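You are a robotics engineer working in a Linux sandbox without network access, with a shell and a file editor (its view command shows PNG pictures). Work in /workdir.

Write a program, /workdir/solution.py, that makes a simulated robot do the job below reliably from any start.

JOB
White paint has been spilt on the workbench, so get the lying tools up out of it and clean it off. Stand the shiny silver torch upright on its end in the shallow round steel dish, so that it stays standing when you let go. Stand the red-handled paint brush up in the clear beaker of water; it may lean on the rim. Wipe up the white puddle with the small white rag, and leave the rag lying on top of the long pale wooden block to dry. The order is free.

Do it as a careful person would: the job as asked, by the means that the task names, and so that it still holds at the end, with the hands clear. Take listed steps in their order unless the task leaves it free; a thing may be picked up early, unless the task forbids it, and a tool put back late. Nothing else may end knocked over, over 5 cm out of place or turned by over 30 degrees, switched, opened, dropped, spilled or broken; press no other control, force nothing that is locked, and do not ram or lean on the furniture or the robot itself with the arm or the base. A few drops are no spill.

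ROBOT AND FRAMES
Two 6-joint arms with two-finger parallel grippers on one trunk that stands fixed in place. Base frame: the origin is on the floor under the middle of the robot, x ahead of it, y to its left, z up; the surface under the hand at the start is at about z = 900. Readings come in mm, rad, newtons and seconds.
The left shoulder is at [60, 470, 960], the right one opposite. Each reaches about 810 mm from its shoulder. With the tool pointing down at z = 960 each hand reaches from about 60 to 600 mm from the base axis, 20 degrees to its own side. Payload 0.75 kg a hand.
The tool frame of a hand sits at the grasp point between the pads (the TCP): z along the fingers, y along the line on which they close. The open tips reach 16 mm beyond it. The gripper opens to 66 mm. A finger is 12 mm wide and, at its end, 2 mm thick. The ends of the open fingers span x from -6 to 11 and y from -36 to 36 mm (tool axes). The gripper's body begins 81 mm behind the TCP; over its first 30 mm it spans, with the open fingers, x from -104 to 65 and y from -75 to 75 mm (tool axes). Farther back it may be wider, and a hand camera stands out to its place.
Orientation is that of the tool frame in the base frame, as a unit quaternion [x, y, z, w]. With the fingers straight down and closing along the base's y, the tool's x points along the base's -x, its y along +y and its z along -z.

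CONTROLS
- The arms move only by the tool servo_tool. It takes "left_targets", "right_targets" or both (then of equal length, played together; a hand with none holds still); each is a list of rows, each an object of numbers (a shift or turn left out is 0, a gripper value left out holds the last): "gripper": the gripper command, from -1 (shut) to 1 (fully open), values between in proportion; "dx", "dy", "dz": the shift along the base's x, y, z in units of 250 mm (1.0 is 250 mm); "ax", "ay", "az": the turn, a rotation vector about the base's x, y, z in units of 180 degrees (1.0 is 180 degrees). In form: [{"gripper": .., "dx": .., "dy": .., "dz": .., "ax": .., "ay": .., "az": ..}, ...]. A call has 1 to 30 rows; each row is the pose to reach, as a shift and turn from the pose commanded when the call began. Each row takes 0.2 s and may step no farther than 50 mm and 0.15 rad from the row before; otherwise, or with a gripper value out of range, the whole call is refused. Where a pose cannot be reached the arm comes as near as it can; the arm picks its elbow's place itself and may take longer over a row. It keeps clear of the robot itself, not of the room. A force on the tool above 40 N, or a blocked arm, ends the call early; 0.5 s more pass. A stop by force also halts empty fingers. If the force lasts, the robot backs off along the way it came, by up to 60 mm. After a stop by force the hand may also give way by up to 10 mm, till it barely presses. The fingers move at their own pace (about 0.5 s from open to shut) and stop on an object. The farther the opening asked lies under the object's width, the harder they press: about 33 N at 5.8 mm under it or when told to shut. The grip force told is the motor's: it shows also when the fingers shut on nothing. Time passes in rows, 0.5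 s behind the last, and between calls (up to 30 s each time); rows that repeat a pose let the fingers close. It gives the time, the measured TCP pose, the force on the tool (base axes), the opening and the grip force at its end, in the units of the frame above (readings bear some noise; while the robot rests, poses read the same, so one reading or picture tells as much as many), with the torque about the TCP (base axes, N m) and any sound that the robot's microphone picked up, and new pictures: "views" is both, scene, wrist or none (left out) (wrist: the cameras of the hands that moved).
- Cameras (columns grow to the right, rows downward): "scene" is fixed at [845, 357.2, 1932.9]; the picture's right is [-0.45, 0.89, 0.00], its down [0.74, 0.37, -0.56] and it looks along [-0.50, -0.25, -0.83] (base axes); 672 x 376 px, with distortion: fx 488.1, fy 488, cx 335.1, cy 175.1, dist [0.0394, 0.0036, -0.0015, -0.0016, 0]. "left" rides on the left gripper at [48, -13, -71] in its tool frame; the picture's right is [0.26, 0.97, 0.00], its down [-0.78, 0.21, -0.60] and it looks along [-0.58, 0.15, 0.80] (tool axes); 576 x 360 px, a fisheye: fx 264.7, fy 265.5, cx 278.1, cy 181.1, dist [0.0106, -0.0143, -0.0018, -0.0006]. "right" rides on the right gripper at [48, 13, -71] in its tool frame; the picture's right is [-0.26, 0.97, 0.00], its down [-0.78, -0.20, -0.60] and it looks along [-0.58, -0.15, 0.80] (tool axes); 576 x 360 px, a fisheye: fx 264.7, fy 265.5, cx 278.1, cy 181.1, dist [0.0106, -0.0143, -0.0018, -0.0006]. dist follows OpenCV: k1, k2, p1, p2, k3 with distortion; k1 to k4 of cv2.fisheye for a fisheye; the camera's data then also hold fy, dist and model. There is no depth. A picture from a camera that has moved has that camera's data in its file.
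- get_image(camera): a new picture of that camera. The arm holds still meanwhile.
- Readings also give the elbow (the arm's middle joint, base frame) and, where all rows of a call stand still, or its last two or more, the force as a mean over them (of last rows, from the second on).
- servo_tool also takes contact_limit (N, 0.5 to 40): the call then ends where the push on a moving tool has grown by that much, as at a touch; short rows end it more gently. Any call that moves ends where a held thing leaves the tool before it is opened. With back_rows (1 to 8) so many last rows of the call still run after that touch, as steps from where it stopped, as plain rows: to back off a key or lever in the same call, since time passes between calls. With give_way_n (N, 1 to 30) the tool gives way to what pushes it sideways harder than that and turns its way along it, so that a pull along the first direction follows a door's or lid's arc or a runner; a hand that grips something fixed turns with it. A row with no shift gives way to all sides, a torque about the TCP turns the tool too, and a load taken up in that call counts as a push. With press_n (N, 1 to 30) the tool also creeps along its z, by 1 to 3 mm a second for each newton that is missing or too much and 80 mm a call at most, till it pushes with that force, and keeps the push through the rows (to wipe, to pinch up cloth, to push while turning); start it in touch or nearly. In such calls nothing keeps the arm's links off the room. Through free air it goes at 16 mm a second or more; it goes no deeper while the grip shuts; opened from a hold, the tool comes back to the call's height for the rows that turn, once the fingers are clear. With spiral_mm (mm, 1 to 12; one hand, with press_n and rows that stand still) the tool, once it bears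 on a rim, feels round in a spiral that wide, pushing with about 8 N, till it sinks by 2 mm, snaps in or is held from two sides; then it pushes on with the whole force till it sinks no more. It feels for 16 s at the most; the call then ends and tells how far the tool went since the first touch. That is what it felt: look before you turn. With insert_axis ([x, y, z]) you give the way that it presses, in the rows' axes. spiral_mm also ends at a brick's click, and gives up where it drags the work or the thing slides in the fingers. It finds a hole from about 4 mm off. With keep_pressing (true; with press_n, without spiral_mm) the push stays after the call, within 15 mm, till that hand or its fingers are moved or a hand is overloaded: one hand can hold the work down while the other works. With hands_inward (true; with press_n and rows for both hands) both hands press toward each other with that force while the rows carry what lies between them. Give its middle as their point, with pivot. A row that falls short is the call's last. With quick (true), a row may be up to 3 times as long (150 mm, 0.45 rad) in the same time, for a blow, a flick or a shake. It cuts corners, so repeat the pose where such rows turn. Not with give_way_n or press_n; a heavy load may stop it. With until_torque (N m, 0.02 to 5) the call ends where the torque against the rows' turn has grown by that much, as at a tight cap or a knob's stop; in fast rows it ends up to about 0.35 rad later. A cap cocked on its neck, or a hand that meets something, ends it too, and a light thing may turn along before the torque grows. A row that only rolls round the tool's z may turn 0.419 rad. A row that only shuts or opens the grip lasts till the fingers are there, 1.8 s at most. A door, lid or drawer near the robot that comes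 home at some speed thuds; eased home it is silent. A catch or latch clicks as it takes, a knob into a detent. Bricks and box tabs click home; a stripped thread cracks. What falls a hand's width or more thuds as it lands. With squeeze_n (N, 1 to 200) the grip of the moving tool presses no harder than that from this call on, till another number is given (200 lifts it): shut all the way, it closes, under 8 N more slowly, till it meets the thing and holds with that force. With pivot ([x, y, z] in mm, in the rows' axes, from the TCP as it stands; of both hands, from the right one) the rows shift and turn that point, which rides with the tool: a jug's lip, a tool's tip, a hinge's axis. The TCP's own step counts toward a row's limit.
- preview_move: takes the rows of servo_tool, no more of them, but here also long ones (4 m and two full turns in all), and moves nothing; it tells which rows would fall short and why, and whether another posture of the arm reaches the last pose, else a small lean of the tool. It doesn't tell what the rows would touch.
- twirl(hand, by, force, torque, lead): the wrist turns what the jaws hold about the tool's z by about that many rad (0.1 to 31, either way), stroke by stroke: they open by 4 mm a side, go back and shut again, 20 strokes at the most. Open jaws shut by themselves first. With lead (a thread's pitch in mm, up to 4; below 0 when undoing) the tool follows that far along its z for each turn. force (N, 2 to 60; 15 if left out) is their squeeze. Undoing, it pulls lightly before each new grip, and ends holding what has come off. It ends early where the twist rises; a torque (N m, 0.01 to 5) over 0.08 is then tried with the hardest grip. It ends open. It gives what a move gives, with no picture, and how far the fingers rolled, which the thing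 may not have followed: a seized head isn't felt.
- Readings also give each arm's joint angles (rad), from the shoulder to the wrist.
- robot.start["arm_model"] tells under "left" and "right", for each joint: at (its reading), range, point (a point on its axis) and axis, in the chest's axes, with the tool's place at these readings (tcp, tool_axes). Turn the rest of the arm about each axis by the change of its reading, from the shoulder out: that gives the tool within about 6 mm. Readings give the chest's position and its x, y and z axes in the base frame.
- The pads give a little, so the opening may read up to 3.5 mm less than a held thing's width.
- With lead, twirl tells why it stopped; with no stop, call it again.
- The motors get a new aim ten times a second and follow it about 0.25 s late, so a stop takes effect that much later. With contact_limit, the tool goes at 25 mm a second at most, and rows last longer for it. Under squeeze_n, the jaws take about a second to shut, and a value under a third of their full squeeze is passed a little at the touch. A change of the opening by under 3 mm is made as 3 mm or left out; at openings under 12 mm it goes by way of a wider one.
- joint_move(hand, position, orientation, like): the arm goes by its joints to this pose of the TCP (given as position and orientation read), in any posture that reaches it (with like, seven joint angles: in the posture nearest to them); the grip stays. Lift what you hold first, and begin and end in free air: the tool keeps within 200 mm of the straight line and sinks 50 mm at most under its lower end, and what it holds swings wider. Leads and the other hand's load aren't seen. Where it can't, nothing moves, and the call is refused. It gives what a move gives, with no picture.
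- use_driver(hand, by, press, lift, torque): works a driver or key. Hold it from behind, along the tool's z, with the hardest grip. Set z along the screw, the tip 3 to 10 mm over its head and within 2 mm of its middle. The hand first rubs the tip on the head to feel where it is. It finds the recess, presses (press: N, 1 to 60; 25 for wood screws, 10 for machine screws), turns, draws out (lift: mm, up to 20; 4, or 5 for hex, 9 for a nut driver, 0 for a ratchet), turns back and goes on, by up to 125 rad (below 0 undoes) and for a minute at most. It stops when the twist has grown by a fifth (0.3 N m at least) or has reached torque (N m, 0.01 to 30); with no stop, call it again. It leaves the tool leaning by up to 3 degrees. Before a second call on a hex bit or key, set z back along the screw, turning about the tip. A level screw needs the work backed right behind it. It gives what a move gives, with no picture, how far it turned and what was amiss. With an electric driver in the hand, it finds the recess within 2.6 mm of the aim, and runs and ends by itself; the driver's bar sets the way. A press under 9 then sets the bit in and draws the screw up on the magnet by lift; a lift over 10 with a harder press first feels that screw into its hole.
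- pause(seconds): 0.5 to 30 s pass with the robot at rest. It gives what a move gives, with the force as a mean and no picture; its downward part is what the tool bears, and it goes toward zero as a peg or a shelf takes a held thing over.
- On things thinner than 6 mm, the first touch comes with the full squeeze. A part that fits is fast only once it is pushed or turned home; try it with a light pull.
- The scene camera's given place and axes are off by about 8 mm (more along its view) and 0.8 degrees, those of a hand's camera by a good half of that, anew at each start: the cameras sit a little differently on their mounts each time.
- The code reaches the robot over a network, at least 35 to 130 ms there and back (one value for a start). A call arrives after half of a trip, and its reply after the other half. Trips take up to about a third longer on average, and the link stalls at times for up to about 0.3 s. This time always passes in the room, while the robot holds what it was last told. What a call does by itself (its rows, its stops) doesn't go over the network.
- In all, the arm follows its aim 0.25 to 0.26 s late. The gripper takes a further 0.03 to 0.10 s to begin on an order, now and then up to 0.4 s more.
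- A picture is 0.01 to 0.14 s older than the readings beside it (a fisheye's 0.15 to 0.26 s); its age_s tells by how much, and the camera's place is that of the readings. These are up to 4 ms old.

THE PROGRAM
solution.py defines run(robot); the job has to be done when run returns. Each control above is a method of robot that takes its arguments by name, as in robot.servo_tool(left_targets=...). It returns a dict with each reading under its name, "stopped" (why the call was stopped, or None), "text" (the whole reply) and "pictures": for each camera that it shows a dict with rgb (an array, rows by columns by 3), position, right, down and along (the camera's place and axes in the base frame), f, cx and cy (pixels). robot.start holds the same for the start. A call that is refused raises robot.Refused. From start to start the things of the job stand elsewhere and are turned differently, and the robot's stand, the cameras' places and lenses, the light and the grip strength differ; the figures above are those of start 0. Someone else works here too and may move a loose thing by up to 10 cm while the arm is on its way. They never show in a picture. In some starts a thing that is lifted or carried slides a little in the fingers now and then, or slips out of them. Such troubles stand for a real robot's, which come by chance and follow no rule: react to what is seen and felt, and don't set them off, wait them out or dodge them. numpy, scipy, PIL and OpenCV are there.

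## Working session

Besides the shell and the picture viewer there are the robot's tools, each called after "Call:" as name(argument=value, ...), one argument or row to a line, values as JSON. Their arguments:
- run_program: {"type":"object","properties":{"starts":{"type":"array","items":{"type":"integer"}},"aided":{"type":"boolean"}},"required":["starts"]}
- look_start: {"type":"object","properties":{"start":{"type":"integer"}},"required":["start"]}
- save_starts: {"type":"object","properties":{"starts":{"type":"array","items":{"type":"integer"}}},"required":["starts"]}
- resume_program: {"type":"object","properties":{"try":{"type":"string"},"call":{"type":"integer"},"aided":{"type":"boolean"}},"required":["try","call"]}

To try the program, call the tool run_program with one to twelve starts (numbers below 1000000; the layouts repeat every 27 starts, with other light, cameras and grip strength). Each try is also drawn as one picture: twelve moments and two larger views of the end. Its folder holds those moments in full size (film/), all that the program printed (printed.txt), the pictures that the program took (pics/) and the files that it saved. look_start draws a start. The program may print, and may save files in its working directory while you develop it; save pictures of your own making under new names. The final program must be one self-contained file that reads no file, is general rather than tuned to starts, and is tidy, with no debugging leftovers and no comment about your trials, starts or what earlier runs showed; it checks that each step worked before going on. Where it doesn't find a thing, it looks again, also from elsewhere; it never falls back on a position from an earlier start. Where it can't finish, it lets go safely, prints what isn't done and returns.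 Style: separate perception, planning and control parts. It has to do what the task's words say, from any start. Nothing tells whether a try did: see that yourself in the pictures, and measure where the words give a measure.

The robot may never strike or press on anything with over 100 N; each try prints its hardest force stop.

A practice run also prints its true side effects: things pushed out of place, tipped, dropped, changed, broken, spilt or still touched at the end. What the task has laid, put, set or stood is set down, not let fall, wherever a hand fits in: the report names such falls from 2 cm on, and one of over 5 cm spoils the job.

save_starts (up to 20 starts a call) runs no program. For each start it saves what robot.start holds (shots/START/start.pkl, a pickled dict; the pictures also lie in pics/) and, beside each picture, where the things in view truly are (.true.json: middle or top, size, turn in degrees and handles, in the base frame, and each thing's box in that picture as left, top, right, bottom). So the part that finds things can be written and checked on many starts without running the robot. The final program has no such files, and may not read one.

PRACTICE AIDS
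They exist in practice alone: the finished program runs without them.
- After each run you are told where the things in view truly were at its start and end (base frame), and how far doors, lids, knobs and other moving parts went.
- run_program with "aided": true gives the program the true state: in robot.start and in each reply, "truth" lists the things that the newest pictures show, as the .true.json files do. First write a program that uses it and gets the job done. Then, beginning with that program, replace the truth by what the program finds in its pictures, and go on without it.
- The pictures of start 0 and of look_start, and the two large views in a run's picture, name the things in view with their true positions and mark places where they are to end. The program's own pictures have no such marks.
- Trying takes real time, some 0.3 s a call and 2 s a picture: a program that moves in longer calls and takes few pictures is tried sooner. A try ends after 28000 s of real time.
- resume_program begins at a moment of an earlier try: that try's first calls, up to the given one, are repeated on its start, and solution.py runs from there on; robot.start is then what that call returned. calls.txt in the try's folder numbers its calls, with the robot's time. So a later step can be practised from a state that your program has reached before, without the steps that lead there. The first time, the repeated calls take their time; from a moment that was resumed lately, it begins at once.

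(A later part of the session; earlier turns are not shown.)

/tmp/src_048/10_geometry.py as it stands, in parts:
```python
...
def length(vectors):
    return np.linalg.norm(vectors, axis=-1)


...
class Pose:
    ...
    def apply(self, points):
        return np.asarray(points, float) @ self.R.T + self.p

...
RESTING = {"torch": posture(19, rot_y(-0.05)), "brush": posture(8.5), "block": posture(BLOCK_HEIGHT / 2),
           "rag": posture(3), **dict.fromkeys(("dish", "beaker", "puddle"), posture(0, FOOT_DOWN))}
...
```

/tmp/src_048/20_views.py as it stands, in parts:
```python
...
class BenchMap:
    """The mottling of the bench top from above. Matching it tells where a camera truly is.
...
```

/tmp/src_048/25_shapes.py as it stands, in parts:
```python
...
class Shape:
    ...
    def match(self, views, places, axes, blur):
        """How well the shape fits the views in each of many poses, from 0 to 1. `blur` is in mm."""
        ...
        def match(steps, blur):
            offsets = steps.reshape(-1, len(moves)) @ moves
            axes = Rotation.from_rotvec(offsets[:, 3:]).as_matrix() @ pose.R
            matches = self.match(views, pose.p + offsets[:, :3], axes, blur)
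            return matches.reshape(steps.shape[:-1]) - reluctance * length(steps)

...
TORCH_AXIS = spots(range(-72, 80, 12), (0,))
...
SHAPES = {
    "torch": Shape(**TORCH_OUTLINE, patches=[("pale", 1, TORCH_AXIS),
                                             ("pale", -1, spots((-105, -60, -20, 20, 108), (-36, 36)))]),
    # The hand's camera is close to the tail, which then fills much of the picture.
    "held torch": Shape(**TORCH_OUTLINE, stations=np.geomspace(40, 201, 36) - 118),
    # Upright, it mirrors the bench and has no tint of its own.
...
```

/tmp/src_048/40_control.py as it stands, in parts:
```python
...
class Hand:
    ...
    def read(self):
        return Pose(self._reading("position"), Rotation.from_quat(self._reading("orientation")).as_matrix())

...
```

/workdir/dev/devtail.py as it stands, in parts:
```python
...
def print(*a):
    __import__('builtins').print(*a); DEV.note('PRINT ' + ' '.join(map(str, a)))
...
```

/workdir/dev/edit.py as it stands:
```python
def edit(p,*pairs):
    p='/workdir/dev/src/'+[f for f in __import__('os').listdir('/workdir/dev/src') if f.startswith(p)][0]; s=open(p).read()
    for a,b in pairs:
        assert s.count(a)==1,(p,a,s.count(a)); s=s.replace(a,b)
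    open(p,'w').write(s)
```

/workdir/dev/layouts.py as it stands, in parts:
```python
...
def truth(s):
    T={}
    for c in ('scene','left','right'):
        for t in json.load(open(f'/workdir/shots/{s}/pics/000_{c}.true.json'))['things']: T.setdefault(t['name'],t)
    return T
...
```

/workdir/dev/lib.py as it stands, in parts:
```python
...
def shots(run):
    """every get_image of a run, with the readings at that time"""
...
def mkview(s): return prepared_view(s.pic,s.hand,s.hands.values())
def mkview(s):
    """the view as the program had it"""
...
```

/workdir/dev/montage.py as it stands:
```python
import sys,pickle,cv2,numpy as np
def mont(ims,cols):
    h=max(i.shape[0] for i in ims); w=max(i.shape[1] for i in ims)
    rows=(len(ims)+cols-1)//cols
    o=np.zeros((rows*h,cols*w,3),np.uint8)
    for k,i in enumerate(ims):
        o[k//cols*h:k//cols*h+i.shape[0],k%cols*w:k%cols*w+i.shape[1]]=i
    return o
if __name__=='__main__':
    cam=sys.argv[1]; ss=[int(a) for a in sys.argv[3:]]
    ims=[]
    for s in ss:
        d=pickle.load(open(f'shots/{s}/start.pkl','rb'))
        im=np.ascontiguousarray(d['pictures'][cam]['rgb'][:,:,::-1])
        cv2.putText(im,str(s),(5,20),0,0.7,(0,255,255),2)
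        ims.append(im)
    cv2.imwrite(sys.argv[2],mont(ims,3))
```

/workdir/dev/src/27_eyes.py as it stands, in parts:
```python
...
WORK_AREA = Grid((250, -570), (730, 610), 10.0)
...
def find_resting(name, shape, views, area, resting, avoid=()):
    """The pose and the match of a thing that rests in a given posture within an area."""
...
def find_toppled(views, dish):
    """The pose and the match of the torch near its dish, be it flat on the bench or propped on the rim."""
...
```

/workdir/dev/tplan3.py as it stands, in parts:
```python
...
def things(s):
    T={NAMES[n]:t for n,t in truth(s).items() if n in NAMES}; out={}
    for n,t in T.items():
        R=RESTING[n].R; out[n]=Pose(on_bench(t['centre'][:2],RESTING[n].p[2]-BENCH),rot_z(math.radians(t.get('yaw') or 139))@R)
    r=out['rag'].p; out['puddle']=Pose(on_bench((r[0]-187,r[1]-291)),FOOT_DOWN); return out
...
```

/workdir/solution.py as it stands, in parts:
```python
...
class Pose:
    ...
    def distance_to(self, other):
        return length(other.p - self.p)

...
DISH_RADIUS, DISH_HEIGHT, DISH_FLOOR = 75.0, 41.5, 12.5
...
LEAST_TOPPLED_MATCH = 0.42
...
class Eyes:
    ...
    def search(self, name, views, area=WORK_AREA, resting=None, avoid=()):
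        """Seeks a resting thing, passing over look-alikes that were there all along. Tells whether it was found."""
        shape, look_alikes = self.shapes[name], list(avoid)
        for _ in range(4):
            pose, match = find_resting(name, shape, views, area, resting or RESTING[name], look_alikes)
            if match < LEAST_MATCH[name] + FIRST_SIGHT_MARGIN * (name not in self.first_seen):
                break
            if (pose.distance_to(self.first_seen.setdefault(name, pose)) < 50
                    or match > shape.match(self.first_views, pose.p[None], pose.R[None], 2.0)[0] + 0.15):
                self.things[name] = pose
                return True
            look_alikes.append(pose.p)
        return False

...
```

```bash
cd /workdir; cat /tmp/t60.py; cat dev/lib.py; cat dev/build.sh; ls runs | tail -20
```

```text
exec(open('/workdir/dev/lib.py').read())
run='/workdir/runs/056_start96/pics/'
def view(n):
    j=json.load(open(run+n+'.json')); j['rgb']=cv2.imread(run+n+'.png')[...,::-1]; v=View(j)
    side=n.split('_')[1]
    if side!='scene':
        s=pickle.load(open('/workdir/shots/0/start.pkl','rb')); h=Hand(FakeLink(s),side); m=h.read.inverse()@View(s['pictures'][side]).pose
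        read=v.pose@m.inverse(); v.mount_on(side,h.q,read); v.hide_fingers(read,66)
    v.balance(); return v
names=sorted(f[:-4] for f in __import__('os').listdir(run) if f.endswith('png'))
for i,n in enumerate(names):
    if 'scene' in n and [x.split('_')[1] for x in names[i+1:i+5]]==['left','left','right','right']:
        vs=[view(x) for x in names[i:i+5]]; BenchMap(vs)
        P,m=find_resting('torch',SHAPES['torch'],vs,WORK_AREA,RESTING['torch']); D,_=find_resting('dish',SHAPES['dish'],vs,WORK_AREA,RESTING['dish']); T,mt=find_toppled(vs,D)
        print(n,P.p,round(math.degrees(P.yaw)),round(m,2),D.p,'toppled',T.p,round(mt,2))
import sys,time,glob,pickle,json; sys.path.insert(0,'/workdir/dev')
from montage import mont
for f in sorted(glob.glob('/workdir/dev/src/*.py')): exec(compile(open(f).read(),f,'exec'))
np.set_printoptions(precision=1,suppress=True,linewidth=200)
NAMES={'torch':'torch','steel parts dish':'dish','paint brush':'brush','water beaker':'beaker','white rag':'rag','maple offcut':'block'}
class Shot: pass
class FakeLink:
    def __init__(s,r): s.readings=r
def shots(run):
    """every get_image of a run, with the readings at that time"""
    log=pickle.load(open(run+'/log.pkl','rb')); st={}; out=[]; T={}
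    for i,(n,k,r,ex) in enumerate(log):
        st={**st,**{a:b for a,b in r.items() if a not in('pictures','truth')}}
        for t in r.get('truth') or []:
            if t['name'] in NAMES: T={**T,NAMES[t['name']]:t}
        if n!='get_image': continue
        s=Shot(); s.i=i+1; s.cam=k['camera']; s.pic=r['pictures'][s.cam]; s.hands={h:Hand(FakeLink(st),h) for h in SIDES}; s.hand=s.hands.get(s.cam)
        s.ex=ex; s.truth=T; s.seen=[NAMES[t['name']] for t in r.get('truth') or [] if t['name'] in NAMES]; s.notes=' '.join(ex.get('notes',[])); s.t=st['clock']; out.append(s)
    return out
def bgr(v): return np.ascontiguousarray(np.clip(v,0,255).astype(np.uint8)[:,:,::-1])
def save(ims,cols,name='m0'): cv2.imwrite(f'/workdir/view/{name}.png',mont(ims,cols))
def mkview(s): return prepared_view(s.pic,s.hand,s.hands.values())
def mkview(s):
    """the view as the program had it"""
    v=View(s.pic)
    for h in SIDES: s.hands[h].arm.unknowns=s.ex['unknowns'][h]
    if s.hand is not None:
        v.mount_on(s.hand.side,s.hand.q,s.hand.read); v.hide_fingers(s.hand.read,s.hand.gap); v.carry_to(Pose(*s.ex['pose'])@v.mount.inverse())
    else: v.pose=Pose(*s.ex['pose'])
    for h in s.hands.values():
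        if h.side in s.ex.get('holds',{}): n,p,R=s.ex['holds'][h.side]; h.held,h.hold=n,Pose(p,R)
        v.hide_balls(moved_balls(h.pose,h.load) if h is s.hand else h.balls()+(0,0,0,8))
    v.balance(); return v
DOWN=rot_y(math.pi/2)
def draw(img,view,shape,P,col=(0,255,0),k=1):
    eye=P.inverse().apply(view.pose.p)[None]
    if shape.edge_weight:
        a,b,sh=shape._outline(eye)
        for u in view.project(P.apply(a[0][sh[0]])): cv2.circle(img,(int((u[0]+.5)*k),int((u[1]+.5)*k)),1,col,-1)
    for t,w,pts in shape.patches:
        for u in view.project(P.apply(pts)): cv2.circle(img,(int((u[0]+.5)*k),int((u[1]+.5)*k)),1,(255,0,0) if w>0 else (255,0,255),-1)
def crop(view,shape,P,half=100,size=340,extra=()):
    u=view.project(P.p); r=half*view.focal[0]/length(P.p-view.pose.p); k=size/2/r
    M=np.array([[k,0,size/2-k*u[0]],[0,k,size/2-k*u[1]]]); im=cv2.warpAffine(bgr(view.rgb*(0.6+0.4*view.free[...,None])),M,(size,size),flags=cv2.INTER_CUBIC)
    for shp,Q,col in ((shape,P,(0,255,0)),)+tuple(extra):
        eye=Q.inverse().apply(view.pose.p)[None]
        if shp.edge_weight:
            a,b,sh=shp._outline(eye); pts=a[0][sh[0]]
        else: pts=np.vstack([p for _,_,p in shp.patches])
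        for w in view.project(Q.apply(pts)): cv2.circle(im,tuple(int(round(x)) for x in M@(*w,1)),1,col,-1)
    return im
def survey_views(run):
    """scene + hand views of the first survey, adjusted like the program does"""
    S=shots(run)[:5]; vs=[]
    for s in S:
        s.ex=dict(s.ex); vs.append(mkview(s))
    BenchMap(vs); return S,vs
#!/bin/bash
# build.sh final | dev [extra.py]
cd /workdir
if [ "$1" = final ]; then cat dev/src/*.py > solution.py; else cat dev/src/*.py dev/devtail.py $2 > solution.py; fi
python -c "import ast;ast.parse(open('solution.py').read())"; python -m pyflakes solution.py 2>/dev/null
052_start80
053_start79
054_start83
054_start84
054_start85
054_start86
054_start87
054_start88
055_start89
055_start90
055_start91
055_start92
055_start93
055_start94
056_start100
056_start95
056_start96
056_start97
056_start98
056_start99
```

```bash
cd /workdir; grep -n "TORCH_PROPPED\|TORCH_AXIS\|DISH_RADIUS\|TORCH_LENGTH\|toppled" dev/src/*.py; cat dev/exp/topple.py; sed -n 1,200p dev/src/25_shapes.py
```

```text
dev/src/10_geometry.py:227:TORCH_LENGTH, TORCH_HEAD = 167.0, 21.0
dev/src/10_geometry.py:229:DISH_RADIUS, DISH_HEIGHT, DISH_FLOOR = 75.0, 41.5, 12.5
dev/src/10_geometry.py:253:TORCH_PROPPED = [posture(height, rot_y(dip)) for height, dip in ((47, 0.18), (48, -0.27), (38, 0.22), (41, -0.33))]
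dev/src/10_geometry.py:255:VESSELS = {"dish": (DISH_RADIUS, DISH_HEIGHT), "beaker": (BEAKER_RADIUS, BEAKER_HEIGHT)}
dev/src/25_shapes.py:194:TORCH_AXIS = spots(range(-72, 80, 12), (0,))
dev/src/25_shapes.py:206:    "torch": Shape(**TORCH_OUTLINE, patches=[("pale", 1, TORCH_AXIS),
dev/src/25_shapes.py:213:    "toppled torch": Shape(**TORCH_OUTLINE, patches=[("pale", 0.3, TORCH_AXIS)]),
dev/src/25_shapes.py:224:    "dish": Shape([ring(-DISH_HEIGHT, DISH_RADIUS, DISH_RADIUS, 48), ring(-DISH_FLOOR, 63, 63, 16)],
dev/src/27_eyes.py:40:def find_toppled(views, dish):
dev/src/27_eyes.py:42:    shape, area = SHAPES["toppled torch"], Grid.around(dish.p, 120, 10.0)
dev/src/27_eyes.py:43:    finds = [find_resting("torch", shape, views, area, resting) for resting in [RESTING["torch"], *TORCH_PROPPED]]
dev/src/27_eyes.py:72:        upright = Pose(on_bench(vessel.p, DISH_FLOOR + TORCH_LENGTH / 2), FOOT_DOWN)
dev/src/27_eyes.py:159:                if not any(find(name, views) for find in (self.check_placed, self._search_toppled, self.search)):
dev/src/27_eyes.py:167:    def _search_toppled(self, name, views):
dev/src/27_eyes.py:168:        """Tells whether the thing is the torch, and has toppled onto the rim of its dish."""
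dev/src/27_eyes.py:171:        pose, match = find_toppled(views, self.things["dish"])
dev/src/27_eyes.py:172:        toppled = match >= LEAST_TOPPLED_MATCH and pose.p[2] > RESTING[name].p[2] + 10
dev/src/27_eyes.py:173:        self.shapes[name] = SHAPES["toppled torch" if toppled else name]
dev/src/27_eyes.py:174:        if toppled:
dev/src/27_eyes.py:176:        return toppled
dev/src/30_planning.py:257:        floor, half_length, rise = DISH_FLOOR, TORCH_LENGTH / 2, DISH_HEIGHT + 15 + SLIDE_ROOM

_oc = Job.open_chores
Job.open_chores = lambda self: {k: v for k, v in _oc(self).items() if 'torch' in k}
_lower = Job.lower; DONE = []
def lower(self, hand, placing):
    _lower(self, hand, placing)
    if not DONE:
        DONE.append(1)
        foot = placing.thing.apply((83, 0, 0)); k = 1 + int(abs(self.eyes.things['dish'].p[1])) % 2
        hand.slide(hand.pose.shifted(12 * UP), step=4)
        axis = hand.pose.R[:, 1] if k == 0 else np.cross(UP, hand.pose.R[:, 1]) * (1 if k == 1 else -1)
        for a in (0.45, 0.4, -0.45, -0.4):
            T = Pose(foot) @ Pose((0, 0, 0), turn_matrix(a * axis)) @ Pose(-foot) @ hand.pose
            if not math.isinf(self.planner(hand).cost(T)): break
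        hand.slide(T, step=6)
Job.lower = lower
wrap(globals(), 'find_toppled', lambda r, views, dish: DEV.note('toppled m%.2f%s' % (r[1], DEV.versus('torch', r[0]))))


# ======================================================================================
# Perception: finding things by their shapes
# ======================================================================================

def ramp(values, low, high):
    return np.clip((values - low) / (high - low), 0, 1)


class Clues:
    """What each pixel of a view tells: the direction of an edge, and how well it fits some tints."""

    def __init__(self, view):
        self.free, self.cache = view.free, {}
        shade = np.log(blurred(view.colour, 0.8) + 0.2)
        red, green, blue = np.moveaxis(shade, -1, 0)
        across, down = (cv2.Sobel(shade, cv2.CV_32F, *order, scale=1 / 8) for order in ((1, 0), (0, 1)))
        xx, xy, yy = ((a * b).mean(axis=2) for a, b in ((across, across), (across, down), (down, down)))
        strongest = cv2.dilate(xx + yy, np.ones((5, 5)))
        pale = ramp(shade.min(axis=2), 0.45, 0.8) * ramp(np.ptp(shade, axis=2), 0.35, 0.2)
        self.layers = {
            "edge": np.dstack([yy - xx, -2 * xy]) / (strongest[..., None] + 0.03 ** 2),
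            "pale": pale,
            "cloth": ramp(shade.min(axis=2), 0.4, 0.7) * ramp(red - blue, 0.17, 0.1),
            "plain": pale * ramp(np.sqrt(strongest), 0.04, 0.015),
            "red": ramp(red - green - np.maximum(green - blue, 0), 0.15, 0.4),
            "wood": ramp(red - blue, 0.15, 0.3) * ramp(red - green, 0.42, 0.3) * ramp(green, 0.45, 0.7),
            "water": ramp(blue - red, 0.03, 0.15) * ramp(blue - red, 0.45, 0.3),
            "free": np.ones_like(red)}

    @classmethod
    def of(cls, view):
        if view.clues is None:
            view.clues = cls(view)
        return view.clues

    def at(self, layer, pixels, blur):
        if (layer, blur) not in self.cache:
            self.cache[layer, blur] = blurred((self.layers[layer].T * self.free.T).T.copy(), blur)
        return cv2.remap(self.cache[layer, blur], pixels.astype(np.float32), None, cv2.INTER_LINEAR)


def ring(x, width, thickness, count, faces=0):
    """Edge points around an oval section. With `faces` (+1 or -1), the body hides those on its far side."""
    angles = np.linspace(0, FULL_TURN, count, endpoint=False)
    cos, sin, zero = np.cos(angles), np.sin(angles), np.zeros(count)
    return np.column_stack([zero + x, width * cos, thickness * sin, zero, -width * sin, thickness * cos,
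                            zero + faces, abs(faces) * cos, abs(faces) * sin])


def straight(start, end, count):
    """Edge points along a line."""
    points = np.linspace(start, end, count + 2)[1:-1]
    return np.column_stack([points, np.tile(np.subtract(end, start), (count, 1)), np.zeros((count, 3))])


def arc(centre, radius, start, count):
    """Edge points on a level circle, from the angle `start` round the back to minus that angle."""
    angles = np.linspace(start, FULL_TURN - start, count)
    cos, sin, zero = np.cos(angles), np.sin(angles), np.zeros(count)
    return np.column_stack([centre + radius * np.column_stack([cos, sin, zero]), -sin, cos, np.zeros((count, 4))])


def rectangle(half_x, half_y, z):
    corners = [(-half_x, -half_y, z), (half_x, -half_y, z), (half_x, half_y, z), (-half_x, half_y, z)]
    return np.vstack([straight(corners[i - 1], corners[i], 10 if i % 2 else 4) for i in range(4)])


def spots(xs, ys, z=0.0):
    return np.array([(x, y, z) for x in xs for y in ys], float)


def circle_spots(radius, count):
    """Points around the x axis."""
    return ring(0, radius, radius, count)[:, :3]


class Shape:
    """How a thing looks, in its own frame.

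    edges: rows of a point, the edge's direction there, and the side from which it can be seen.
    sections: rows of (x, half width, half thickness) of a rounded body, whose outline counts as edges.
    stations: the x between which that outline is sampled; every 9 mm if left out.
    patches: (tint, weight, points); a negative weight asks for the tint to be absent.
    """

    def __init__(self, edges=None, sections=None, stations=None, patches=(), edge_weight=1.0):
        self.edges = np.zeros((0, 9)) if edges is None else np.vstack(edges)
        self.sections = np.zeros((0, 2, 3))
        if sections is not None:
            known = np.array(sections, float)
            if stations is None:
                stations = np.linspace(known[0, 0], known[-1, 0], math.ceil(np.ptp(known[:, 0]) / 9) + 1)
            rows = np.column_stack([np.interp(stations, known[:, 0], column) for column in known.T])
            self.sections = np.stack([(rows[:-1] + rows[1:]) / 2, rows[1:]], axis=1)
        self.patches, self.edge_weight = patches, edge_weight * (edges is not None)
        self.total_weight = self.edge_weight + sum(weight for _, weight, _ in patches if weight > 0)

    def _outline(self, eyes):
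        """For each camera place: edge points, a second point along each edge, and which ones show."""
        points, along, faces = np.split(self.edges, 3, axis=1)
        towards = eyes[:, None] - points
        shows = ((towards * faces)[..., 0] >= 0) | ((towards * faces)[..., 1:].sum(axis=-1) >= 0)
        pairs = [np.broadcast_to(np.stack([points, points + along / length(along)[:, None]], axis=1),
                                 (len(eyes), len(points), 2, 3))]
        x, width, thickness = np.moveaxis(self.sections, -1, 0)
        y, z = eyes[:, 1, None, None] / width, eyes[:, 2, None, None] / thickness
        distance = np.hypot(y, z)
        for sign in (-1, 1):
            angle = np.arctan2(z, y) + sign * np.arccos(1 / np.maximum(distance, 1))
            pairs.append(np.stack([x + 0 * angle, width * np.cos(angle), thickness * np.sin(angle)], axis=-1))
            shows = np.hstack([shows, distance[..., 0] > 1.2])
        pairs = np.concatenate(pairs, axis=1)
        return pairs[:, :, 0], pairs[:, :, 1], shows

    def _evidence(self, view, places, axes, blur):
        """What one view shows of the edges and of each patch: how much is found, and how much is in sight."""
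        clues, scale = Clues.of(view), view.focal[0] / length(places - view.pose.p)
        blur = 1.4 ** max(0, round(math.log(blur * np.median(scale), 1.4)))
        evidence = np.zeros((2, len(places), 1 + len(self.patches)))

        def pixels(points):
            return view.project(points @ axes.transpose(0, 2, 1) + places[:, None])

        if self.edge_weight:
            points, beyond, shows = self._outline(((view.pose.p - places)[:, None] @ axes)[:, 0])
            at = pixels(points)
            u, v = np.moveaxis(pixels(beyond) - at, -1, 0)
            # Points on an edge that is seen end-on crowd together, so they count less.
            least = 0.35 * scale[:, None] * length(beyond - points)
            wanted = np.dstack([u * u - v * v, 2 * u * v]) / np.maximum(u * u + v * v, least ** 2)[..., None]
            # Blurring thins an edge out; the factor makes up for that.
            found = (clues.at("edge", at, blur) * wanted).sum(axis=-1) * math.hypot(1, 0.7 * blur)
            evidence[..., 0] = [(values * shows).mean(axis=1) for values in (found, clues.at("free", at, blur))]
        for k, (tint, _, points) in enumerate(self.patches, 1):
            at = pixels(points)
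            evidence[..., k] = [clues.at(layer, at, blur).mean(axis=1) for layer in (tint, "free")]
        return evidence

    def match(self, views, places, axes, blur):
        """How well the shape fits the views in each of many poses, from 0 to 1. `blur` is in mm."""
        weights = np.array([self.edge_weight] + [weight for _, weight, _ in self.patches])
        evidence = np.zeros((2, len(places), len(weights)))
        best_trust, best_sight = np.full((2, len(places), 1), 1e-3)
        for view, start in itertools.product(views, range(0, len(places), 2000)):
            in_sight = Clues.of(view).at("free", view.project(places[None, start:start + 2000]), 30.0)[0] > 0.03
            part = start + np.flatnonzero(in_sight)
            if len(part):
                trust = np.minimum(1, 2.6 / view.pixel_size(places[part]))[:, None] ** 3
                shown = self._evidence(view, places[part], axes[part], blur)
                evidence[:, part] += trust * shown
                sight = np.minimum(1, 5 * shown[1].mean(axis=1))[:, None]
                best_trust[part] = np.maximum(best_trust[part], trust * sight)
                best_sight[part] = np.maximum(best_sight[part], sight)
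        found, seen = evidence
        return best_sight * found / np.maximum(seen, 0.6 * best_trust) @ weights / self.total_weight

    def fit(self, views, pose, moves, tries, coarse=4.0, reluctance=0.0):
        """The best-fitting pose and its match.

        The poses tried first are `pose` moved by `tries` @ `moves`, where a move is a shift and a turn.
        The best few of them are then refined, from a blur of `coarse` mm downward.
        Each step away from `pose` takes `reluctance` off the match.
        """
        def match(steps, blur):
            offsets = steps.reshape(-1, len(moves)) @ moves
            axes = Rotation.from_rotvec(offsets[:, 3:]).as_matrix() @ pose.R
            matches = self.match(views, pose.p + offsets[:, :3], axes, blur)
            return matches.reshape(steps.shape[:-1]) - reluctance * length(steps)

        scores, leads = match(tries, coarse), []
        for _ in range(6):
            leads.append(tries[np.argmax(scores)])
            scores[np.abs(tries - leads[-1]).max(axis=1) < 1.5] = -math.inf
        leads, random = np.array(leads, float), np.random.default_rng(0)
        for stride, share in ((0.6, 1), (0.5, 1), (0.4, 0.5), (0.3, 0.5), (0.2, 0.25), (0.15, 0.25), (0.08, 0.25)):
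            around = random.normal(0, stride, (1, 25 * len(moves), len(moves)))
            around[:, 0] = 0
            scores = match(leads[:, None] + around, coarse * share)
            leads += around[0, scores.argmax(axis=1)]
        best = scores.max(axis=1).argmax()
        return pose.offset_by(leads[best] @ moves), float(scores.max())


def lattice(*reaches):
    """All whole-numbered steps up to these reaches, either way."""
    return np.array(list(itertools.product(*(range(-reach, reach + 1) for reach in reaches))), float)


TORCH_OUTLINE = dict(
    edges=[ring(-78, 14.2, 14.2, 24, -1), *(ring(x, TORCH_HEAD, TORCH_HEAD, 14, 1) for x in (53, 83))],
    sections=[(x, radius, radius) for x, radius in ((-78, 14.7), (27, 14.7), (47, TORCH_HEAD), (83, TORCH_HEAD))])
TORCH_AXIS = spots(range(-72, 80, 12), (0,))
BRUSH_OUTLINE = dict(
    edges=[arc((-97, 0, 0), 13.2, 1.9, 10), arc((-96.5, 0, 6), 4.3, 0.4, 8),
           *(straight((x, -22, 7), (x, 22, 7), 5) for x in (20, 59))],
    sections=[(-99, 13.2, 7), (-85, 15.3, 8.5), (-75, 15.5, 8.5), (-55, 13, 8), (-45, 11.5, 7), (-30, 10.2, 6.5),
              (-20, 11.7, 6.5), (-10, 16.3, 7), (0, 20.3, 7), (15, 24.5, 7), (22, 25.5, 7), (95, 25.5, 7)])
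BRUSH_HANDLE = np.vstack([spots(range(-88, -55, 10), (-7, 7)), spots((-45, -30, -15), (0,)),
```

```bash
cd /workdir; for r in 037_start17 037_start18 037_start19 037_start20 038_start21 038_start22 038_start23 038_start24 039_start21 039_start24; do echo == $r; ls runs/$r; grep -i "toppl\|survey\|stock" runs/$r/notes.txt | head -8; done
```

```text
== 037_start17
calls.txt
film
film.png
log.pkl
notes.txt
pics
printed.txt
solution.py
== 037_start18
calls.txt
film
film.png
log.pkl
notes.txt
pics
printed.txt
solution.py
== 037_start19
calls.txt
film
film.png
log.pkl
notes.txt
pics
printed.txt
solution.py
== 037_start20
calls.txt
film
film.png
log.pkl
notes.txt
pics
printed.txt
solution.py
== 038_start21
calls.txt
film
film.png
log.pkl
notes.txt
pics
printed.txt
solution.py
114 t168 toppled False
136 t205 toppled False
== 038_start22
calls.txt
film
film.png
log.pkl
notes.txt
pics
printed.txt
solution.py
101 t151 toppled False
123 t189 toppled False
145 t224 toppled False
167 t262 toppled False
== 038_start23
calls.txt
film
film.png
log.pkl
notes.txt
pics
printed.txt
solution.py
89 t133 toppled False
111 t169 toppled False
133 t205 toppled False
155 t242 toppled False
== 038_start24
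calls.txt
film
film.png
log.pkl
notes.txt
pics
printed.txt
solution.py
== 039_start21
calls.txt
film
film.png
log.pkl
notes.txt
pics
printed.txt
solution.py
68 t92 toppled m0.34 at[537  72 941] y107 t-26 d[229 -98  19] ty-85.0 tt0
102 t154 toppled m0.32 at[511  57 938] y140 t-24 d[ 212 -136   16] ty-79.0 tt0
169 t256 toppled m0.45 at[426  36 947] y36 t-23 d[-9  5  1] ty37.0 tt95
== 039_start24
calls.txt
film
film.png
log.pkl
notes.txt
pics
printed.txt
solution.py
61 t94 toppled m0.43 at[474 222 922] y177 t-3 d[-2  2 -1] ty179.0 tt36
89 t150 toppled m0.47 at[473 220 921] y178 t-1 d[-3  0 -2] ty179.0 tt36
197 t323 toppled m0.52 at[458  85 947] y24 t-25 d[-8  2  6] ty21.0 tt155
239 t395 toppled m0.48 at[459  82 944] y20 t-21 d[-7 -1  3] ty21.0 tt155
300 t486 toppled m0.56 at[455  96 948] y16 t-25 d[-8  3  7] ty13.0 tt155
```

```bash
cd /workdir; cat > /tmp/t61.py <<'EOF'
exec(open('/workdir/dev/lib.py').read())
from multiprocessing import Pool
def job(run):
    S=shots('/workdir/runs/'+run); out=[]; first=None
    for i,s in enumerate(S):
        if s.cam=='scene' and [x.cam for x in S[i+1:i+5]]==['left','left','right','right']:
            vs=[]
            for x in S[i:i+5]:
                x.ex=dict(x.ex); vs.append(mkview(x))
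            BenchMap(vs)
            if first is None: first=vs; continue
            D,_=find_resting('dish',SHAPES['dish'],vs,WORK_AREA,RESTING['dish']); T,mt=find_toppled(vs,D)
            P,m=find_resting('torch',SHAPES['torch'],vs,WORK_AREA,RESTING['torch'])
            d=length((T.apply(TORCH_AXIS)-D.p)[:,:2]).min()
            m0=SHAPES['toppled torch'].match(first,T.p[None],T.R[None],2.0)[0]
            t=S[i+4].truth.get('torch',{}); 
            out.append(f"{run} call{s.i} toppled {T.p} m{mt:.2f} first{m0:.2f} axisdist{d:.0f} | flat {P.p} m{m:.2f} | truth {t.get('middle') or t.get('top')} dish {D.p}")
    return out
with Pool(6) as p:
    for o in p.map(job,'037_start17 037_start18 037_start19 037_start20 038_start21 038_start22 038_start23 038_start24 039_start21 039_start24'.split()): print('\n'.join(o))
EOF
nproc; time OMP_NUM_THREADS=1 python /tmp/t61.py
```

```text
2
037_start17 call72 toppled [798.7 151.4 934.4] m0.35 first0.30 axisdist142 | flat [693.7 492.6 919. ] m0.56 | truth None dish [644.9  85.9 900. ]
037_start17 call111 toppled [638.6 138.4 936.7] m0.27 first0.23 axisdist48 | flat [682.3 477.  919. ] m0.47 | truth None dish [644.5  88.3 900. ]
037_start17 call199 toppled [654.2 101.5 950.9] m0.29 first0.25 axisdist18 | flat [566.9 251.1 919. ] m0.32 | truth None dish [643.4  87.7 900. ]
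037_start18 call73 toppled [744.2 153.8 943.5] m0.37 first0.29 axisdist110 | flat [643.6 497.  919. ] m0.66 | truth None dish [598.3  99.  900. ]
037_start18 call120 toppled [757.6 141.  944.1] m0.36 first0.32 axisdist146 | flat [641.8 488.  919. ] m0.53 | truth None dish [600.8  97.8 900. ]
037_start18 call219 toppled [557.9 109.1 937.6] m0.29 first0.21 axisdist34 | flat [634.2 476.3 919. ] m0.47 | truth None dish [601.5  97.7 900. ]
037_start19 call65 toppled [371.2  64.8 923.4] m0.56 first0.37 axisdist115 | flat [370.8  67.7 919. ] m0.64 | truth None dish [487.9  30.4 900. ]
037_start19 call102 toppled [459.5 -37.4 939.2] m0.29 first0.10 axisdist20 | flat [703.6  81.6 919. ] m0.45 | truth None dish [490.1  28.5 900. ]
037_start19 call164 toppled [479.7  19.1 944.6] m0.30 first0.30 axisdist3 | flat [698.6  85.3 919. ] m0.49 | truth None dish [488.4  28.9 900. ]
037_start20 call73 toppled [590.  156.7 946.1] m0.33 first0.12 axisdist42 | flat [634.2 449.9 919. ] m0.56 | truth None dish [579.4  85.2 900. ]
037_start20 call141 toppled [744.8 138.4 935.6] m0.36 first0.31 axisdist174 | flat [626.4 472.7 919. ] m0.51 | truth None dish [579.   84.3 900. ]
038_start21 call69 toppled [421.9  80.9 945.8] m0.57 first0.15 axisdist45 | flat [570.4 433.8 919. ] m0.54 | truth None dish [528.4  46.9 900. ]
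038_start21 call97 toppled [423.3  78.6 944.7] m0.50 first0.14 axisdist45 | flat [573.  427.7 919. ] m0.47 | truth None dish [529.5  45.2 900. ]
038_start21 call119 toppled [422.9  79.3 944.6] m0.53 first0.14 axisdist45 | flat [576. 429. 919.] m0.52 | truth None dish [529.8  46.5 900. ]
038_start21 call141 toppled [422.2  79.3 945. ] m0.57 first0.15 axisdist46 | flat [576.5 432.6 919. ] m0.53 | truth None dish [529.2  46.5 900. ]
038_start21 call169 toppled [422.5  78.6 944.2] m0.51 first0.14 axisdist45 | flat [572.4 427.5 919. ] m0.48 | truth None dish [528.8  45.4 900. ]
038_start22 call84 toppled [687.6  87.7 947.2] m0.46 first0.00 axisdist46 | flat [682.4 473.3 919. ] m0.52 | truth None dish [574.2  82.5 900. ]
038_start22 call106 toppled [687.3  92.2 950.9] m0.43 first0.02 axisdist46 | flat [670.5 471.  919. ] m0.50 | truth None dish [573.6  83.  900. ]
038_start22 call128 toppled [687.7  90.3 949.4] m0.45 first0.01 axisdist46 | flat [678.5 471.7 919. ] m0.43 | truth None dish [574.3  82.7 900. ]
038_start22 call150 toppled [687.   87.2 946.9] m0.46 first0.00 axisdist46 | flat [679.6 476.7 919. ] m0.52 | truth None dish [573.6  82.1 900. ]
038_start22 call172 toppled [687.4  90.7 950.2] m0.43 first0.02 axisdist46 | flat [678.2 469.2 919. ] m0.50 | truth None dish [573.1  82.  900. ]
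038_start23 call72 toppled [651.5  73.2 958.7] m0.46 first0.10 axisdist20 | flat [575.7 478.1 919. ] m0.55 | truth None dish [571.6  90.5 900. ]
038_start23 call94 toppled [713.3 143.8 960.9] m0.40 first0.36 axisdist130 | flat [573.3 485.  919. ] m0.46 | truth None dish [571.  91. 900.]
038_start23 call116 toppled [700.2 150.4 937.2] m0.38 first0.37 axisdist124 | flat [580.4 477.2 919. ] m0.51 | truth None dish [571.6  90.7 900. ]
038_start23 call138 toppled [651.5  73.4 958.6] m0.48 first0.10 axisdist20 | flat [576.3 478.2 919. ] m0.55 | truth None dish [571.2  90.8 900. ]
038_start23 call160 toppled [700.1 143.5 933.9] m0.37 first0.35 axisdist133 | flat [572.9 478.  919. ] m0.46 | truth None dish [571.1  91.7 900. ]
038_start24 call62 toppled [700.9 141.1 940. ] m0.38 first0.36 axisdist135 | flat [333.6 195.1 919. ] m0.72 | truth None dish [564.1 113.1 900. ]
038_start24 call128 toppled [460.8 151.  943.4] m0.51 first0.01 axisdist45 | flat [473.  137.2 919. ] m0.47 | truth None dish [564.8 112.7 900. ]
038_start24 call156 toppled [458.7 152.8 950.1] m0.54 first-0.00 axisdist50 | flat [576.3 479.7 919. ] m0.49 | truth None dish [564.4 112.4 900. ]
038_start24 call184 toppled [459.8 151.  943.5] m0.58 first0.01 axisdist45 | flat [576.2 479.1 919. ] m0.52 | truth None dish [564.5 113.1 900. ]
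038_start24 call212 toppled [461.5 151.3 943.9] m0.51 first0.00 axisdist45 | flat [475.  145.5 919. ] m0.48 | truth None dish [564.1 112.8 900. ]
039_start21 call54 toppled [538.4  72.7 941.4] m0.34 first0.31 axisdist17 | flat [303.  174.3 919. ] m0.63 | truth None dish [528.6  46.6 900. ]
039_start21 call88 toppled [528.4  40.4 923.8] m0.32 first0.29 axisdist6 | flat [295.  197.6 919. ] m0.71 | truth None dish [528.4  46.7 900. ]
039_start21 call155 toppled [427.1  36.5 947.3] m0.45 first0.03 axisdist56 | flat [575.9 429.9 919. ] m0.53 | truth None dish [529.4  47.  900. ]
039_start21 call218 toppled [546.9  76.  940.9] m0.35 first0.28 axisdist29 | flat [576.6 432.5 919. ] m0.53 | truth None dish [528.6  46.4 900. ]
039_start24 call47 toppled [469.5 222.5 923.7] m0.45 first0.06 axisdist116 | flat [576.3 479.7 919. ] m0.52 | truth None dish [564.4 112.9 900. ]
039_start24 call75 toppled [472.8 220.2 921.2] m0.47 first0.07 axisdist106 | flat [481.8 220.4 919. ] m0.52 | truth None dish [564.3 113.5 900. ]
039_start24 call183 toppled [456.6  84.5 946.6] m0.52 first0.02 axisdist48 | flat [575.8 474.6 919. ] m0.49 | truth None dish [564.7 112.8 900. ]
039_start24 call225 toppled [458.5  82.  943.4] m0.48 first0.04 axisdist44 | flat [571.3 479.1 919. ] m0.53 | truth None dish [564.7 113.6 900. ]
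039_start24 call286 toppled [454.9  95.5 946.8] m0.56 first0.03 axisdist46 | flat [572.9 475.1 919. ] m0.45 | truth None dish [564.3 115.2 900. ]
real	5m28.935s
user	10m14.486s
sys	0m30.061s
```

```bash
cd /workdir; cat > /tmp/e1.py <<'EOF'
exec(open('/workdir/dev/edit.py').read())
edit('27',
("""        pose, match = find_toppled(views, self.things["dish"])
        toppled = match >= LEAST_TOPPLED_MATCH and pose.p[2] > RESTING[name].p[2] + 10
        self.shapes[name] = SHAPES["toppled torch" if toppled else name]
        if toppled:
            self.things[name] = pose
        return toppled
""","""        dish, shape = self.things["dish"], SHAPES["toppled torch"]
        pose, match = find_toppled(views, dish)
        over_rim = length((pose.apply(TORCH_AXIS) - dish.p)[:, :2]).min() < DISH_RADIUS
        raised = pose.p[2] > RESTING[name].p[2] + 10
        toppled = over_rim and raised and match >= LEAST_TOPPLED_MATCH and self._is_new(shape, pose, match)
        self.shapes[name] = shape if toppled else SHAPES[name]
        if toppled:
            self.things[name] = pose
        return toppled

    def _is_new(self, shape, pose, match):
        \"\"\"Tells whether a shape fits a place clearly better than it did in the first views.\"\"\"
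        return match > shape.match(self.first_views, pose.p[None], pose.R[None], 2.0)[0] + 0.15
"""),
("""            if (pose.distance_to(self.first_seen.setdefault(name, pose)) < 50
                    or match > shape.match(self.first_views, pose.p[None], pose.R[None], 2.0)[0] + 0.15):
""","""            if pose.distance_to(self.first_seen.setdefault(name, pose)) < 50 or self._is_new(shape, pose, match):
"""))
EOF
python /tmp/e1.py; dev/build.sh final; python dev/lint.py; md5sum solution.py; awk 'length>120' solution.py | head; wc -l solution.py
```

```text
unused [('run', 1882), ('_', 681)]
1884 lines
ddeb05c51bec097f4bd6155f02f6bff0  solution.py
1883 solution.py
```

```bash
cd /workdir; cat dev/src/50_job.py
```

```text
# ======================================================================================
# The job
# ======================================================================================

PARKED = {side: Pose(SHOULDERS[side] + (220, 0, 240), pointing(0, 0)) for side in SIDES}
SURVEY_POINTS = {"left": ((450, 400), (470, 130)), "right": ((450, -380), (450, -110))}
# Surveys take turns at these viewpoints: how much farther out they look, and from how far aside.
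SURVEY_VARIANTS = ((0, 0.0), (70, 0.3), (-50, -0.3))
SQUEEZES = {"torch": 200, "brush": 200, "rag": 2}
TIPPING_SQUEEZE = 12  # lets a thing turn in the fingers
RAG_PINCH, RAG_RELEASE = 12.0, 42.0
WIPING_ROUNDS = 24
SPECK = 30.0  # so many square mm of paint count as none
TRIES_PER_CHORE = 9
# What it costs, on the planner's scale, to lay a thing down elsewhere and take it up again.
DETOUR_COST = 18.0


class Job:
    """Does the chores one by one. After a setback it lets go, surveys the bench and tries again."""

    def __init__(self, robot):
        self.link = Link(robot)
        self.hands = {side: Hand(self.link, side) for side in SIDES}
        self.eyes = Eyes(self.link, self.hands)
        self.variants = itertools.cycle(SURVEY_VARIANTS)
        self.way_out = None  # where to lay the held thing if it has to be let go
        self.wiped, self.paint_left = False, []

    # --- Getting about ---

    def other(self, hand):
        return next(other for other in self.hands.values() if other is not hand)

    def planner(self, hand, without=None, keep_clear=()):
        balls = np.vstack([self.other(hand).balls(), *keep_clear])
        return Planner(hand.arm, hand.q, Obstacles(self.eyes.things, balls, (without, hand.held)))

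    def go(self, hand, goal):
        """Takes the hand to a pose by a free way."""
        planner = self.planner(hand)
        joints = None if goal is None else planner.joints(goal)
        if joints is None:
            raise Setback(f"the {hand.side} arm cannot reach the place")
        load = hand.load
        if hand.held in ("torch", "brush"):
            load = np.vstack([load, load + (*SLIDE_ROOM * hand.hold.R[:, 0], 0)])
        hand.travel(planner.route(joints, load), gently=bool(hand.held))

    def park(self, *hands):
        for hand in hands or self.hands.values():
            if hand.pose.distance_to(PARKED[hand.side]) > 30 or hand.pose.angle_to(PARKED[hand.side]) > 0.3:
                self.go(hand, PARKED[hand.side])

    def watch(self, hand, point, height=300.0, sidestep=0.0, keep_clear=()):
        """Takes the hand's camera to where it sees the point, if there is room."""
        lookout = self.planner(hand, keep_clear=keep_clear).lookout(on_bench(point), height, sidestep)
        if lookout is not None:
            self.go(hand, lookout)

    # --- Looking ---

    def survey(self):
        outward, sidestep = next(self.variants)
        self.park()
        scene, = self.eyes.look("scene")
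        views = []
        for side, hand in self.hands.items():
            for x, y in SURVEY_POINTS[side]:
                self.watch(hand, (x + outward, y), sidestep=sidestep * JOINT_SIGNS[side][0])
                views += self.eyes.look(side)
            self.park(hand)
        if not self.eyes.take_stock(scene, views):
            raise Setback("the pictures of the bench do not fit together")

    def place_of(self, name):
        if name not in self.eyes.things:
            raise Setback(f"the {name} was not found")
        return self.eyes.things[name]

    def follow(self, name, *cameras):
        if not self.eyes.follow(name, self.eyes.look(*cameras)):
            raise Setback(f"the {name} is no longer in sight")

    # --- Handling ---

    def best_plan(self, name, thing, sequels):
        """The cost, the grasp, the sequel and the hand of the best way to take a thing from a pose and go on."""
        plans = [(*plan_grasp(self.planner(hand, name), name, thing, sequels), hand) for hand in self.hands.values()]
        return min(plans, key=cost_of)

    def make_handy(self, name, goal, sequels):
        """If a thing lies so that no hand can well take it to its goal, lays it down where one can."""
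        thing = self.place_of(name)
        direct_cost = self.best_plan(name, thing, sequels)[0]
        if direct_cost < DETOUR_COST:
            return
        others = Obstacles(self.eyes.things, self.hands["left"].balls(), (name,))
        places = [(self.best_plan(name, pose, sequels)[0], pose) for pose in places_near(name, thing, others)
                  if self.eyes.has_room(name, pose)]
        moves = partial(moving_options, places)
        if places and self.best_plan(name, thing, moves)[0] + DETOUR_COST < direct_cost:
            hand = self.fetch(name, goal, moves)
            placing = cheapest(moves(self.planner(hand), hand.hold)) or self.way_out
            self.lay_down(hand, placing)
            self.let_go(hand)
            self.eyes.things[name] = placing.thing
            self.park()

    def fetch(self, name, goal, sequels):
        """Picks a thing up with the hand that can best go on with it, while the other one watches the goal."""
        first_cost, grasp, sequel, hand = self.best_plan(name, self.place_of(name), sequels)
        if math.isinf(first_cost):
            raise Setback(f"no hand can take the {name} to its place")
        needed = [hand.arm.balls(hand.arm.joints(pose)) + (0, 0, 0, 45) for pose in [grasp.tool, *sequel.poses]]
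        self.watch(self.other(hand), goal.p, 260, keep_clear=needed)
        for _ in range(3):
            if self.pick(hand, name, grasp):
                return hand
            self.watch(hand, grasp.thing.p, 240)
            self.follow(name, hand.side, "scene")
            cost, grasp, _ = plan_grasp(self.planner(hand, name), name, self.place_of(name), sequels)
            if cost > first_cost + DETOUR_COST:
                break
        raise Setback(f"the {name} has moved")

    def pick(self, hand, name, grasp):
        """Grips a lying thing and lifts it. Returns False if, on the way, it is not seen where it was."""
        self.go(hand, grasp.look)
        if not self.eyes.confirm(name, self.eyes.look(hand.side)):
            return False
        hand.settle(grasp.following(self.place_of(name)).near)
        if not self.eyes.confirm_close(name, *self.eyes.look(hand.side)):
            return False
        grasp = grasp.following(self.place_of(name))
        hand.touch_down(grasp.tool, keep=3 if name == "rag" else 0)
        # The jaws will centre the thing between them, but a miss in the other directions stays.
        miss = hand.pose.inverse().apply(grasp.tool.p) * (1, 0, 1)
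        self.eyes.note_gripped(name)
        if name == "rag":
            hand.grip(RAG_PINCH)
        hand.grip(squeeze=SQUEEZES[name])
        if not hand.grips(name):
            raise Setback(f"the fingers missed the {name}")
        self.way_out = Placing(grasp.tool @ grasp.hold, grasp.hold, 70.0)
        hand.note_hold(name, grasp.hold if name == "rag" else grasp.hold.shifted(miss))
        hand.slide(hand.pose.shifted(12 * UP), step=4)
        hand.slide(grasp.tool.shifted(70 * UP))
        self.check_grip(hand)
        hand.settle(grasp.tool.shifted(LIFTS[name] * UP), within=15)
        return True

    def check_grip(self, hand, views=None):
        if not hand.grips(hand.held):
            raise Setback(f"the {hand.held} is no longer in the fingers")
        if hand.held != "rag" and not self.eyes.check_hold(hand, views or self.eyes.look(hand.side)):
            raise Setback(f"the {hand.held} does not sit well in the fingers")

    def hover(self, hand, options):
        """Brings the held thing over its goal, till a fresh look finds both where they are thought to be."""
        goal, watchers, stepped_aside = GOALS[hand.held], (self.other(hand).side, "scene"), False
        for looks in range(7):
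            placing = cheapest(options(self.place_of(goal), self.planner(hand), hand.hold))
            if placing is None:
                raise Setback(f"the {goal} is out of reach")
            distance, angle = hand.pose.distance_to(placing.hover), hand.pose.angle_to(placing.hover)
            if not looks or distance > 60 or angle > 0.4:
                self.go(hand, placing.hover)
            hand.settle(placing.hover)
            if looks and distance < 12 and angle < 0.1:
                return placing
            views = self.eyes.look(hand.side, *watchers)
            self.check_grip(hand, views)
            if not self.eyes.follow(goal, views[1:]) and not stepped_aside:
                self.go(hand, self.planner(hand).aside(hand.pose))
                self.follow(goal, hand.side, *watchers)
                stepped_aside = True
        raise Setback(f"the {hand.held} does not come to rest over the {goal}")

    def lower(self, hand, placing):
        """Lowers the held torch or brush into its vessel, checking on the way how it sits in the fingers."""
        for height in np.arange(placing.rise - 30, 10, -50):
            hand.slide(placing.seat.shifted(height * UP), step=8)
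            self.check_grip(hand)
            placing = replace(placing, hold=hand.hold)
        if hand.held == "brush":
            hand.settle(placing.seat.shifted(14 * UP), within=2)
            hand.slide(placing.seat, step=3)
        elif not hand.touch_down(placing.seat, range(-5, 32, 4)):
            raise Setback("the torch does not touch the floor of the dish")

    def verify(self, hand, name):
        """Checks from near by, and if need be from above, that the thing is in its place."""
        if not self.eyes.check_placed(name, self.eyes.look(hand.side)):
            hand.slide(hand.pose.shifted(80 * UP), step=20)
            self.watch(hand, self.place_of(GOALS[name]).p, 330)
            if not self.eyes.check_placed(name, self.eyes.look(hand.side, self.other(hand).side, "scene")):
                raise Setback(f"the {name} did not stay in its place")

    def lay_down(self, hand, placing):
        """Lays the held thing flat on the bench and opens the fingers. It may have swung and hang in them."""
        seat, overhang = placing.seat, (length(hand.load[:, :3]) + hand.load[:, 3]).max()
        if length((hand.pose.p - seat.p)[:2]) > 25 or hand.pose.angle_to(seat) > 0.2:
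            self.go(hand, above_seat(self.planner(hand), placing, overhang))
        if not hand.touch_down(seat, range(15 - max(round(hand.pose.p[2] - seat.p[2]), 15), 22, 4)):
            raise Setback(f"the {hand.held} does not reach the bench")
        height = hand.pose.p[2] - seat.p[2]
        if height > 25:
            way = tipping_way(placing, overhang, height)
            hand.slide(hand.pose.shifted(10 * UP), way[0].shifted(10 * UP), way[0], step=5)
            hand.grip(squeeze=TIPPING_SQUEEZE)
            hand.slide(*way[1:], step=5)
            hand.touch_down(seat)
        hand.release()

    def let_go(self, hand):
        """Lays down what the hand still holds, and backs the open fingers out."""
        for _ in range(3):
            if not hand.laden or self.attempt(self.lay_down, hand, self.way_out):
                break
        hand.release()
        if hand.pose.p[2] < BENCH + BRUSH_LENGTH:
            hand.slide(backed_out(hand.pose))

    # --- The chores ---

    def stand(self, name):
        """Stands the torch in the dish or the brush in the beaker."""
        options, goal = partial(standing_options, name), self.place_of(GOALS[name])
        self.make_handy(name, goal, partial(options, goal))
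        hand = self.fetch(name, goal, partial(options, goal))
        placing = self.hover(hand, options)
        try:
            self.lower(hand, placing)
        except Setback:
            if hand.laden:
                hand.slide(placing.hover, step=8)
            raise
        hand.release()
        self.eyes.things[name] = placing.thing
        hand.slide(backed_out(hand.pose))
        self.verify(hand, name)

    def wipe(self, hand):
        """Wipes the puddle, then dabs at the rest for as long as the rag takes more: a wet rag would smear it."""
        puddle, cameras = self.place_of("puddle"), (self.other(hand).side, "scene")
        least, dabbed = math.inf, []  # the least paint seen, and the places dabbed at since
        for count in range(WIPING_ROUNDS):
            wiping = cheapest(wiping_options(puddle, self.planner(hand), hand.hold))
            if wiping is None:
                raise Setback("the puddle is out of reach")
            self.go(hand, wiping.aside)
            self.check_grip(hand)
            paint = Paint(self.eyes.look(*cameras), puddle.p)
            if not paint.in_sight:
                raise Setback("the puddle is hidden")
            if paint.area < 1000 and not self.paint_left:
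                self.eyes.things.pop("puddle")
                raise Setback("there is no puddle where one was thought to be")
            self.paint_left.append(paint.area)
            if paint.area < least - 25:
                least, dabbed = paint.area, []
            if paint.area < SPECK or len(dabbed) == 3:
                break
            if paint.area > 0.45 * self.paint_left[0] and count < 6:
                for poses in wiping.strokes(count):
                    self.stroke(hand, poses)
            else:
                dabbed.append(paint.heart(avoid=dabbed))
                self.stroke(hand, [wiping.dab(dabbed[-1], count)])
        self.wiped = True

    def stroke(self, hand, poses):
        """Draws the rag through the poses, or lets it soak if there is only one."""
        self.go(hand, poses[0].shifted(40 * UP))
        if not hand.touch_down(poses[0], keep=1):
            raise Setback("the rag does not reach the bench")
        if len(poses) == 1:
            self.link.rest(30)
        else:
            hand.rub(*[pose.shifted((hand.pose.p[2] - poses[0].p[2] - 1) * UP) for pose in poses], step=2.4)
        hand.slide(hand.pose.shifted(45 * UP))

    def clean(self):
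        """Wipes the puddle up and lays the rag on the block."""
        block = self.place_of("block")
        if self.wiped:
            hand = self.fetch("rag", block, partial(laying_options, block))
        else:
            puddle = self.place_of("puddle")
            hand = self.fetch("rag", puddle, partial(wiping_options, puddle))
            self.wipe(hand)
        placing = self.hover(hand, laying_options)
        if not hand.touch_down(placing.seat):
            raise Setback("the rag does not reach the block")
        hand.slide(hand.pose.shifted(2 * UP), step=2)
        hand.release(RAG_RELEASE)
        hand.slide(hand.pose.shifted(25 * UP), in_view_of(hand.pose))
        hand.release()
        self.verify(hand, "rag")

    def open_chores(self):
        """The chores that are still to be done, each under the words for what is amiss."""
        chores = {}
        if "torch" not in self.eyes.placed:
            chores["the torch does not stand in the dish"] = partial(self.stand, "torch")
        if not self.wiped:
            chores["the puddle is not wiped up, and the rag not laid on the block"] = self.clean
        elif "rag" not in self.eyes.placed:
            chores["the rag does not lie on the block"] = self.clean
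        if "brush" not in self.eyes.placed:
            chores["the brush does not stand in the beaker"] = partial(self.stand, "brush")
        return chores

    def attempt(self, step, *arguments):
        """Tells whether a step went through. A fit that breaks down on a poor picture counts as a setback, too."""
        try:
            step(*arguments)
        except (Setback, ValueError, cv2.error) as setback:
            print(f"Setback: {setback}.")
            return False
        return True

    def do(self):
        tries = collections.Counter()
        while True:
            for hand in self.hands.values():
                self.attempt(self.let_go, hand)
            self.attempt(self.survey)
            chores = {lack: chore for lack, chore in self.open_chores().items() if tries[lack] < TRIES_PER_CHORE}
            if not chores:
                break
            for lack in sorted(chores, key=lambda lack: tries[lack] // 3):
                tries[lack] += 1
                if not (self.attempt(chores[lack]) and self.attempt(self.park)):
                    break
        for lack in self.open_chores():
            print(f"Not done: {lack}.")
        if self.wiped and self.paint_left[-1] >= SPECK:
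            share = self.paint_left[-1] / self.paint_left[0]
            print(f"The rag took no more paint: {share:.0%} of the puddle's area is left.")


def run(robot):
    Job(robot).do()
```

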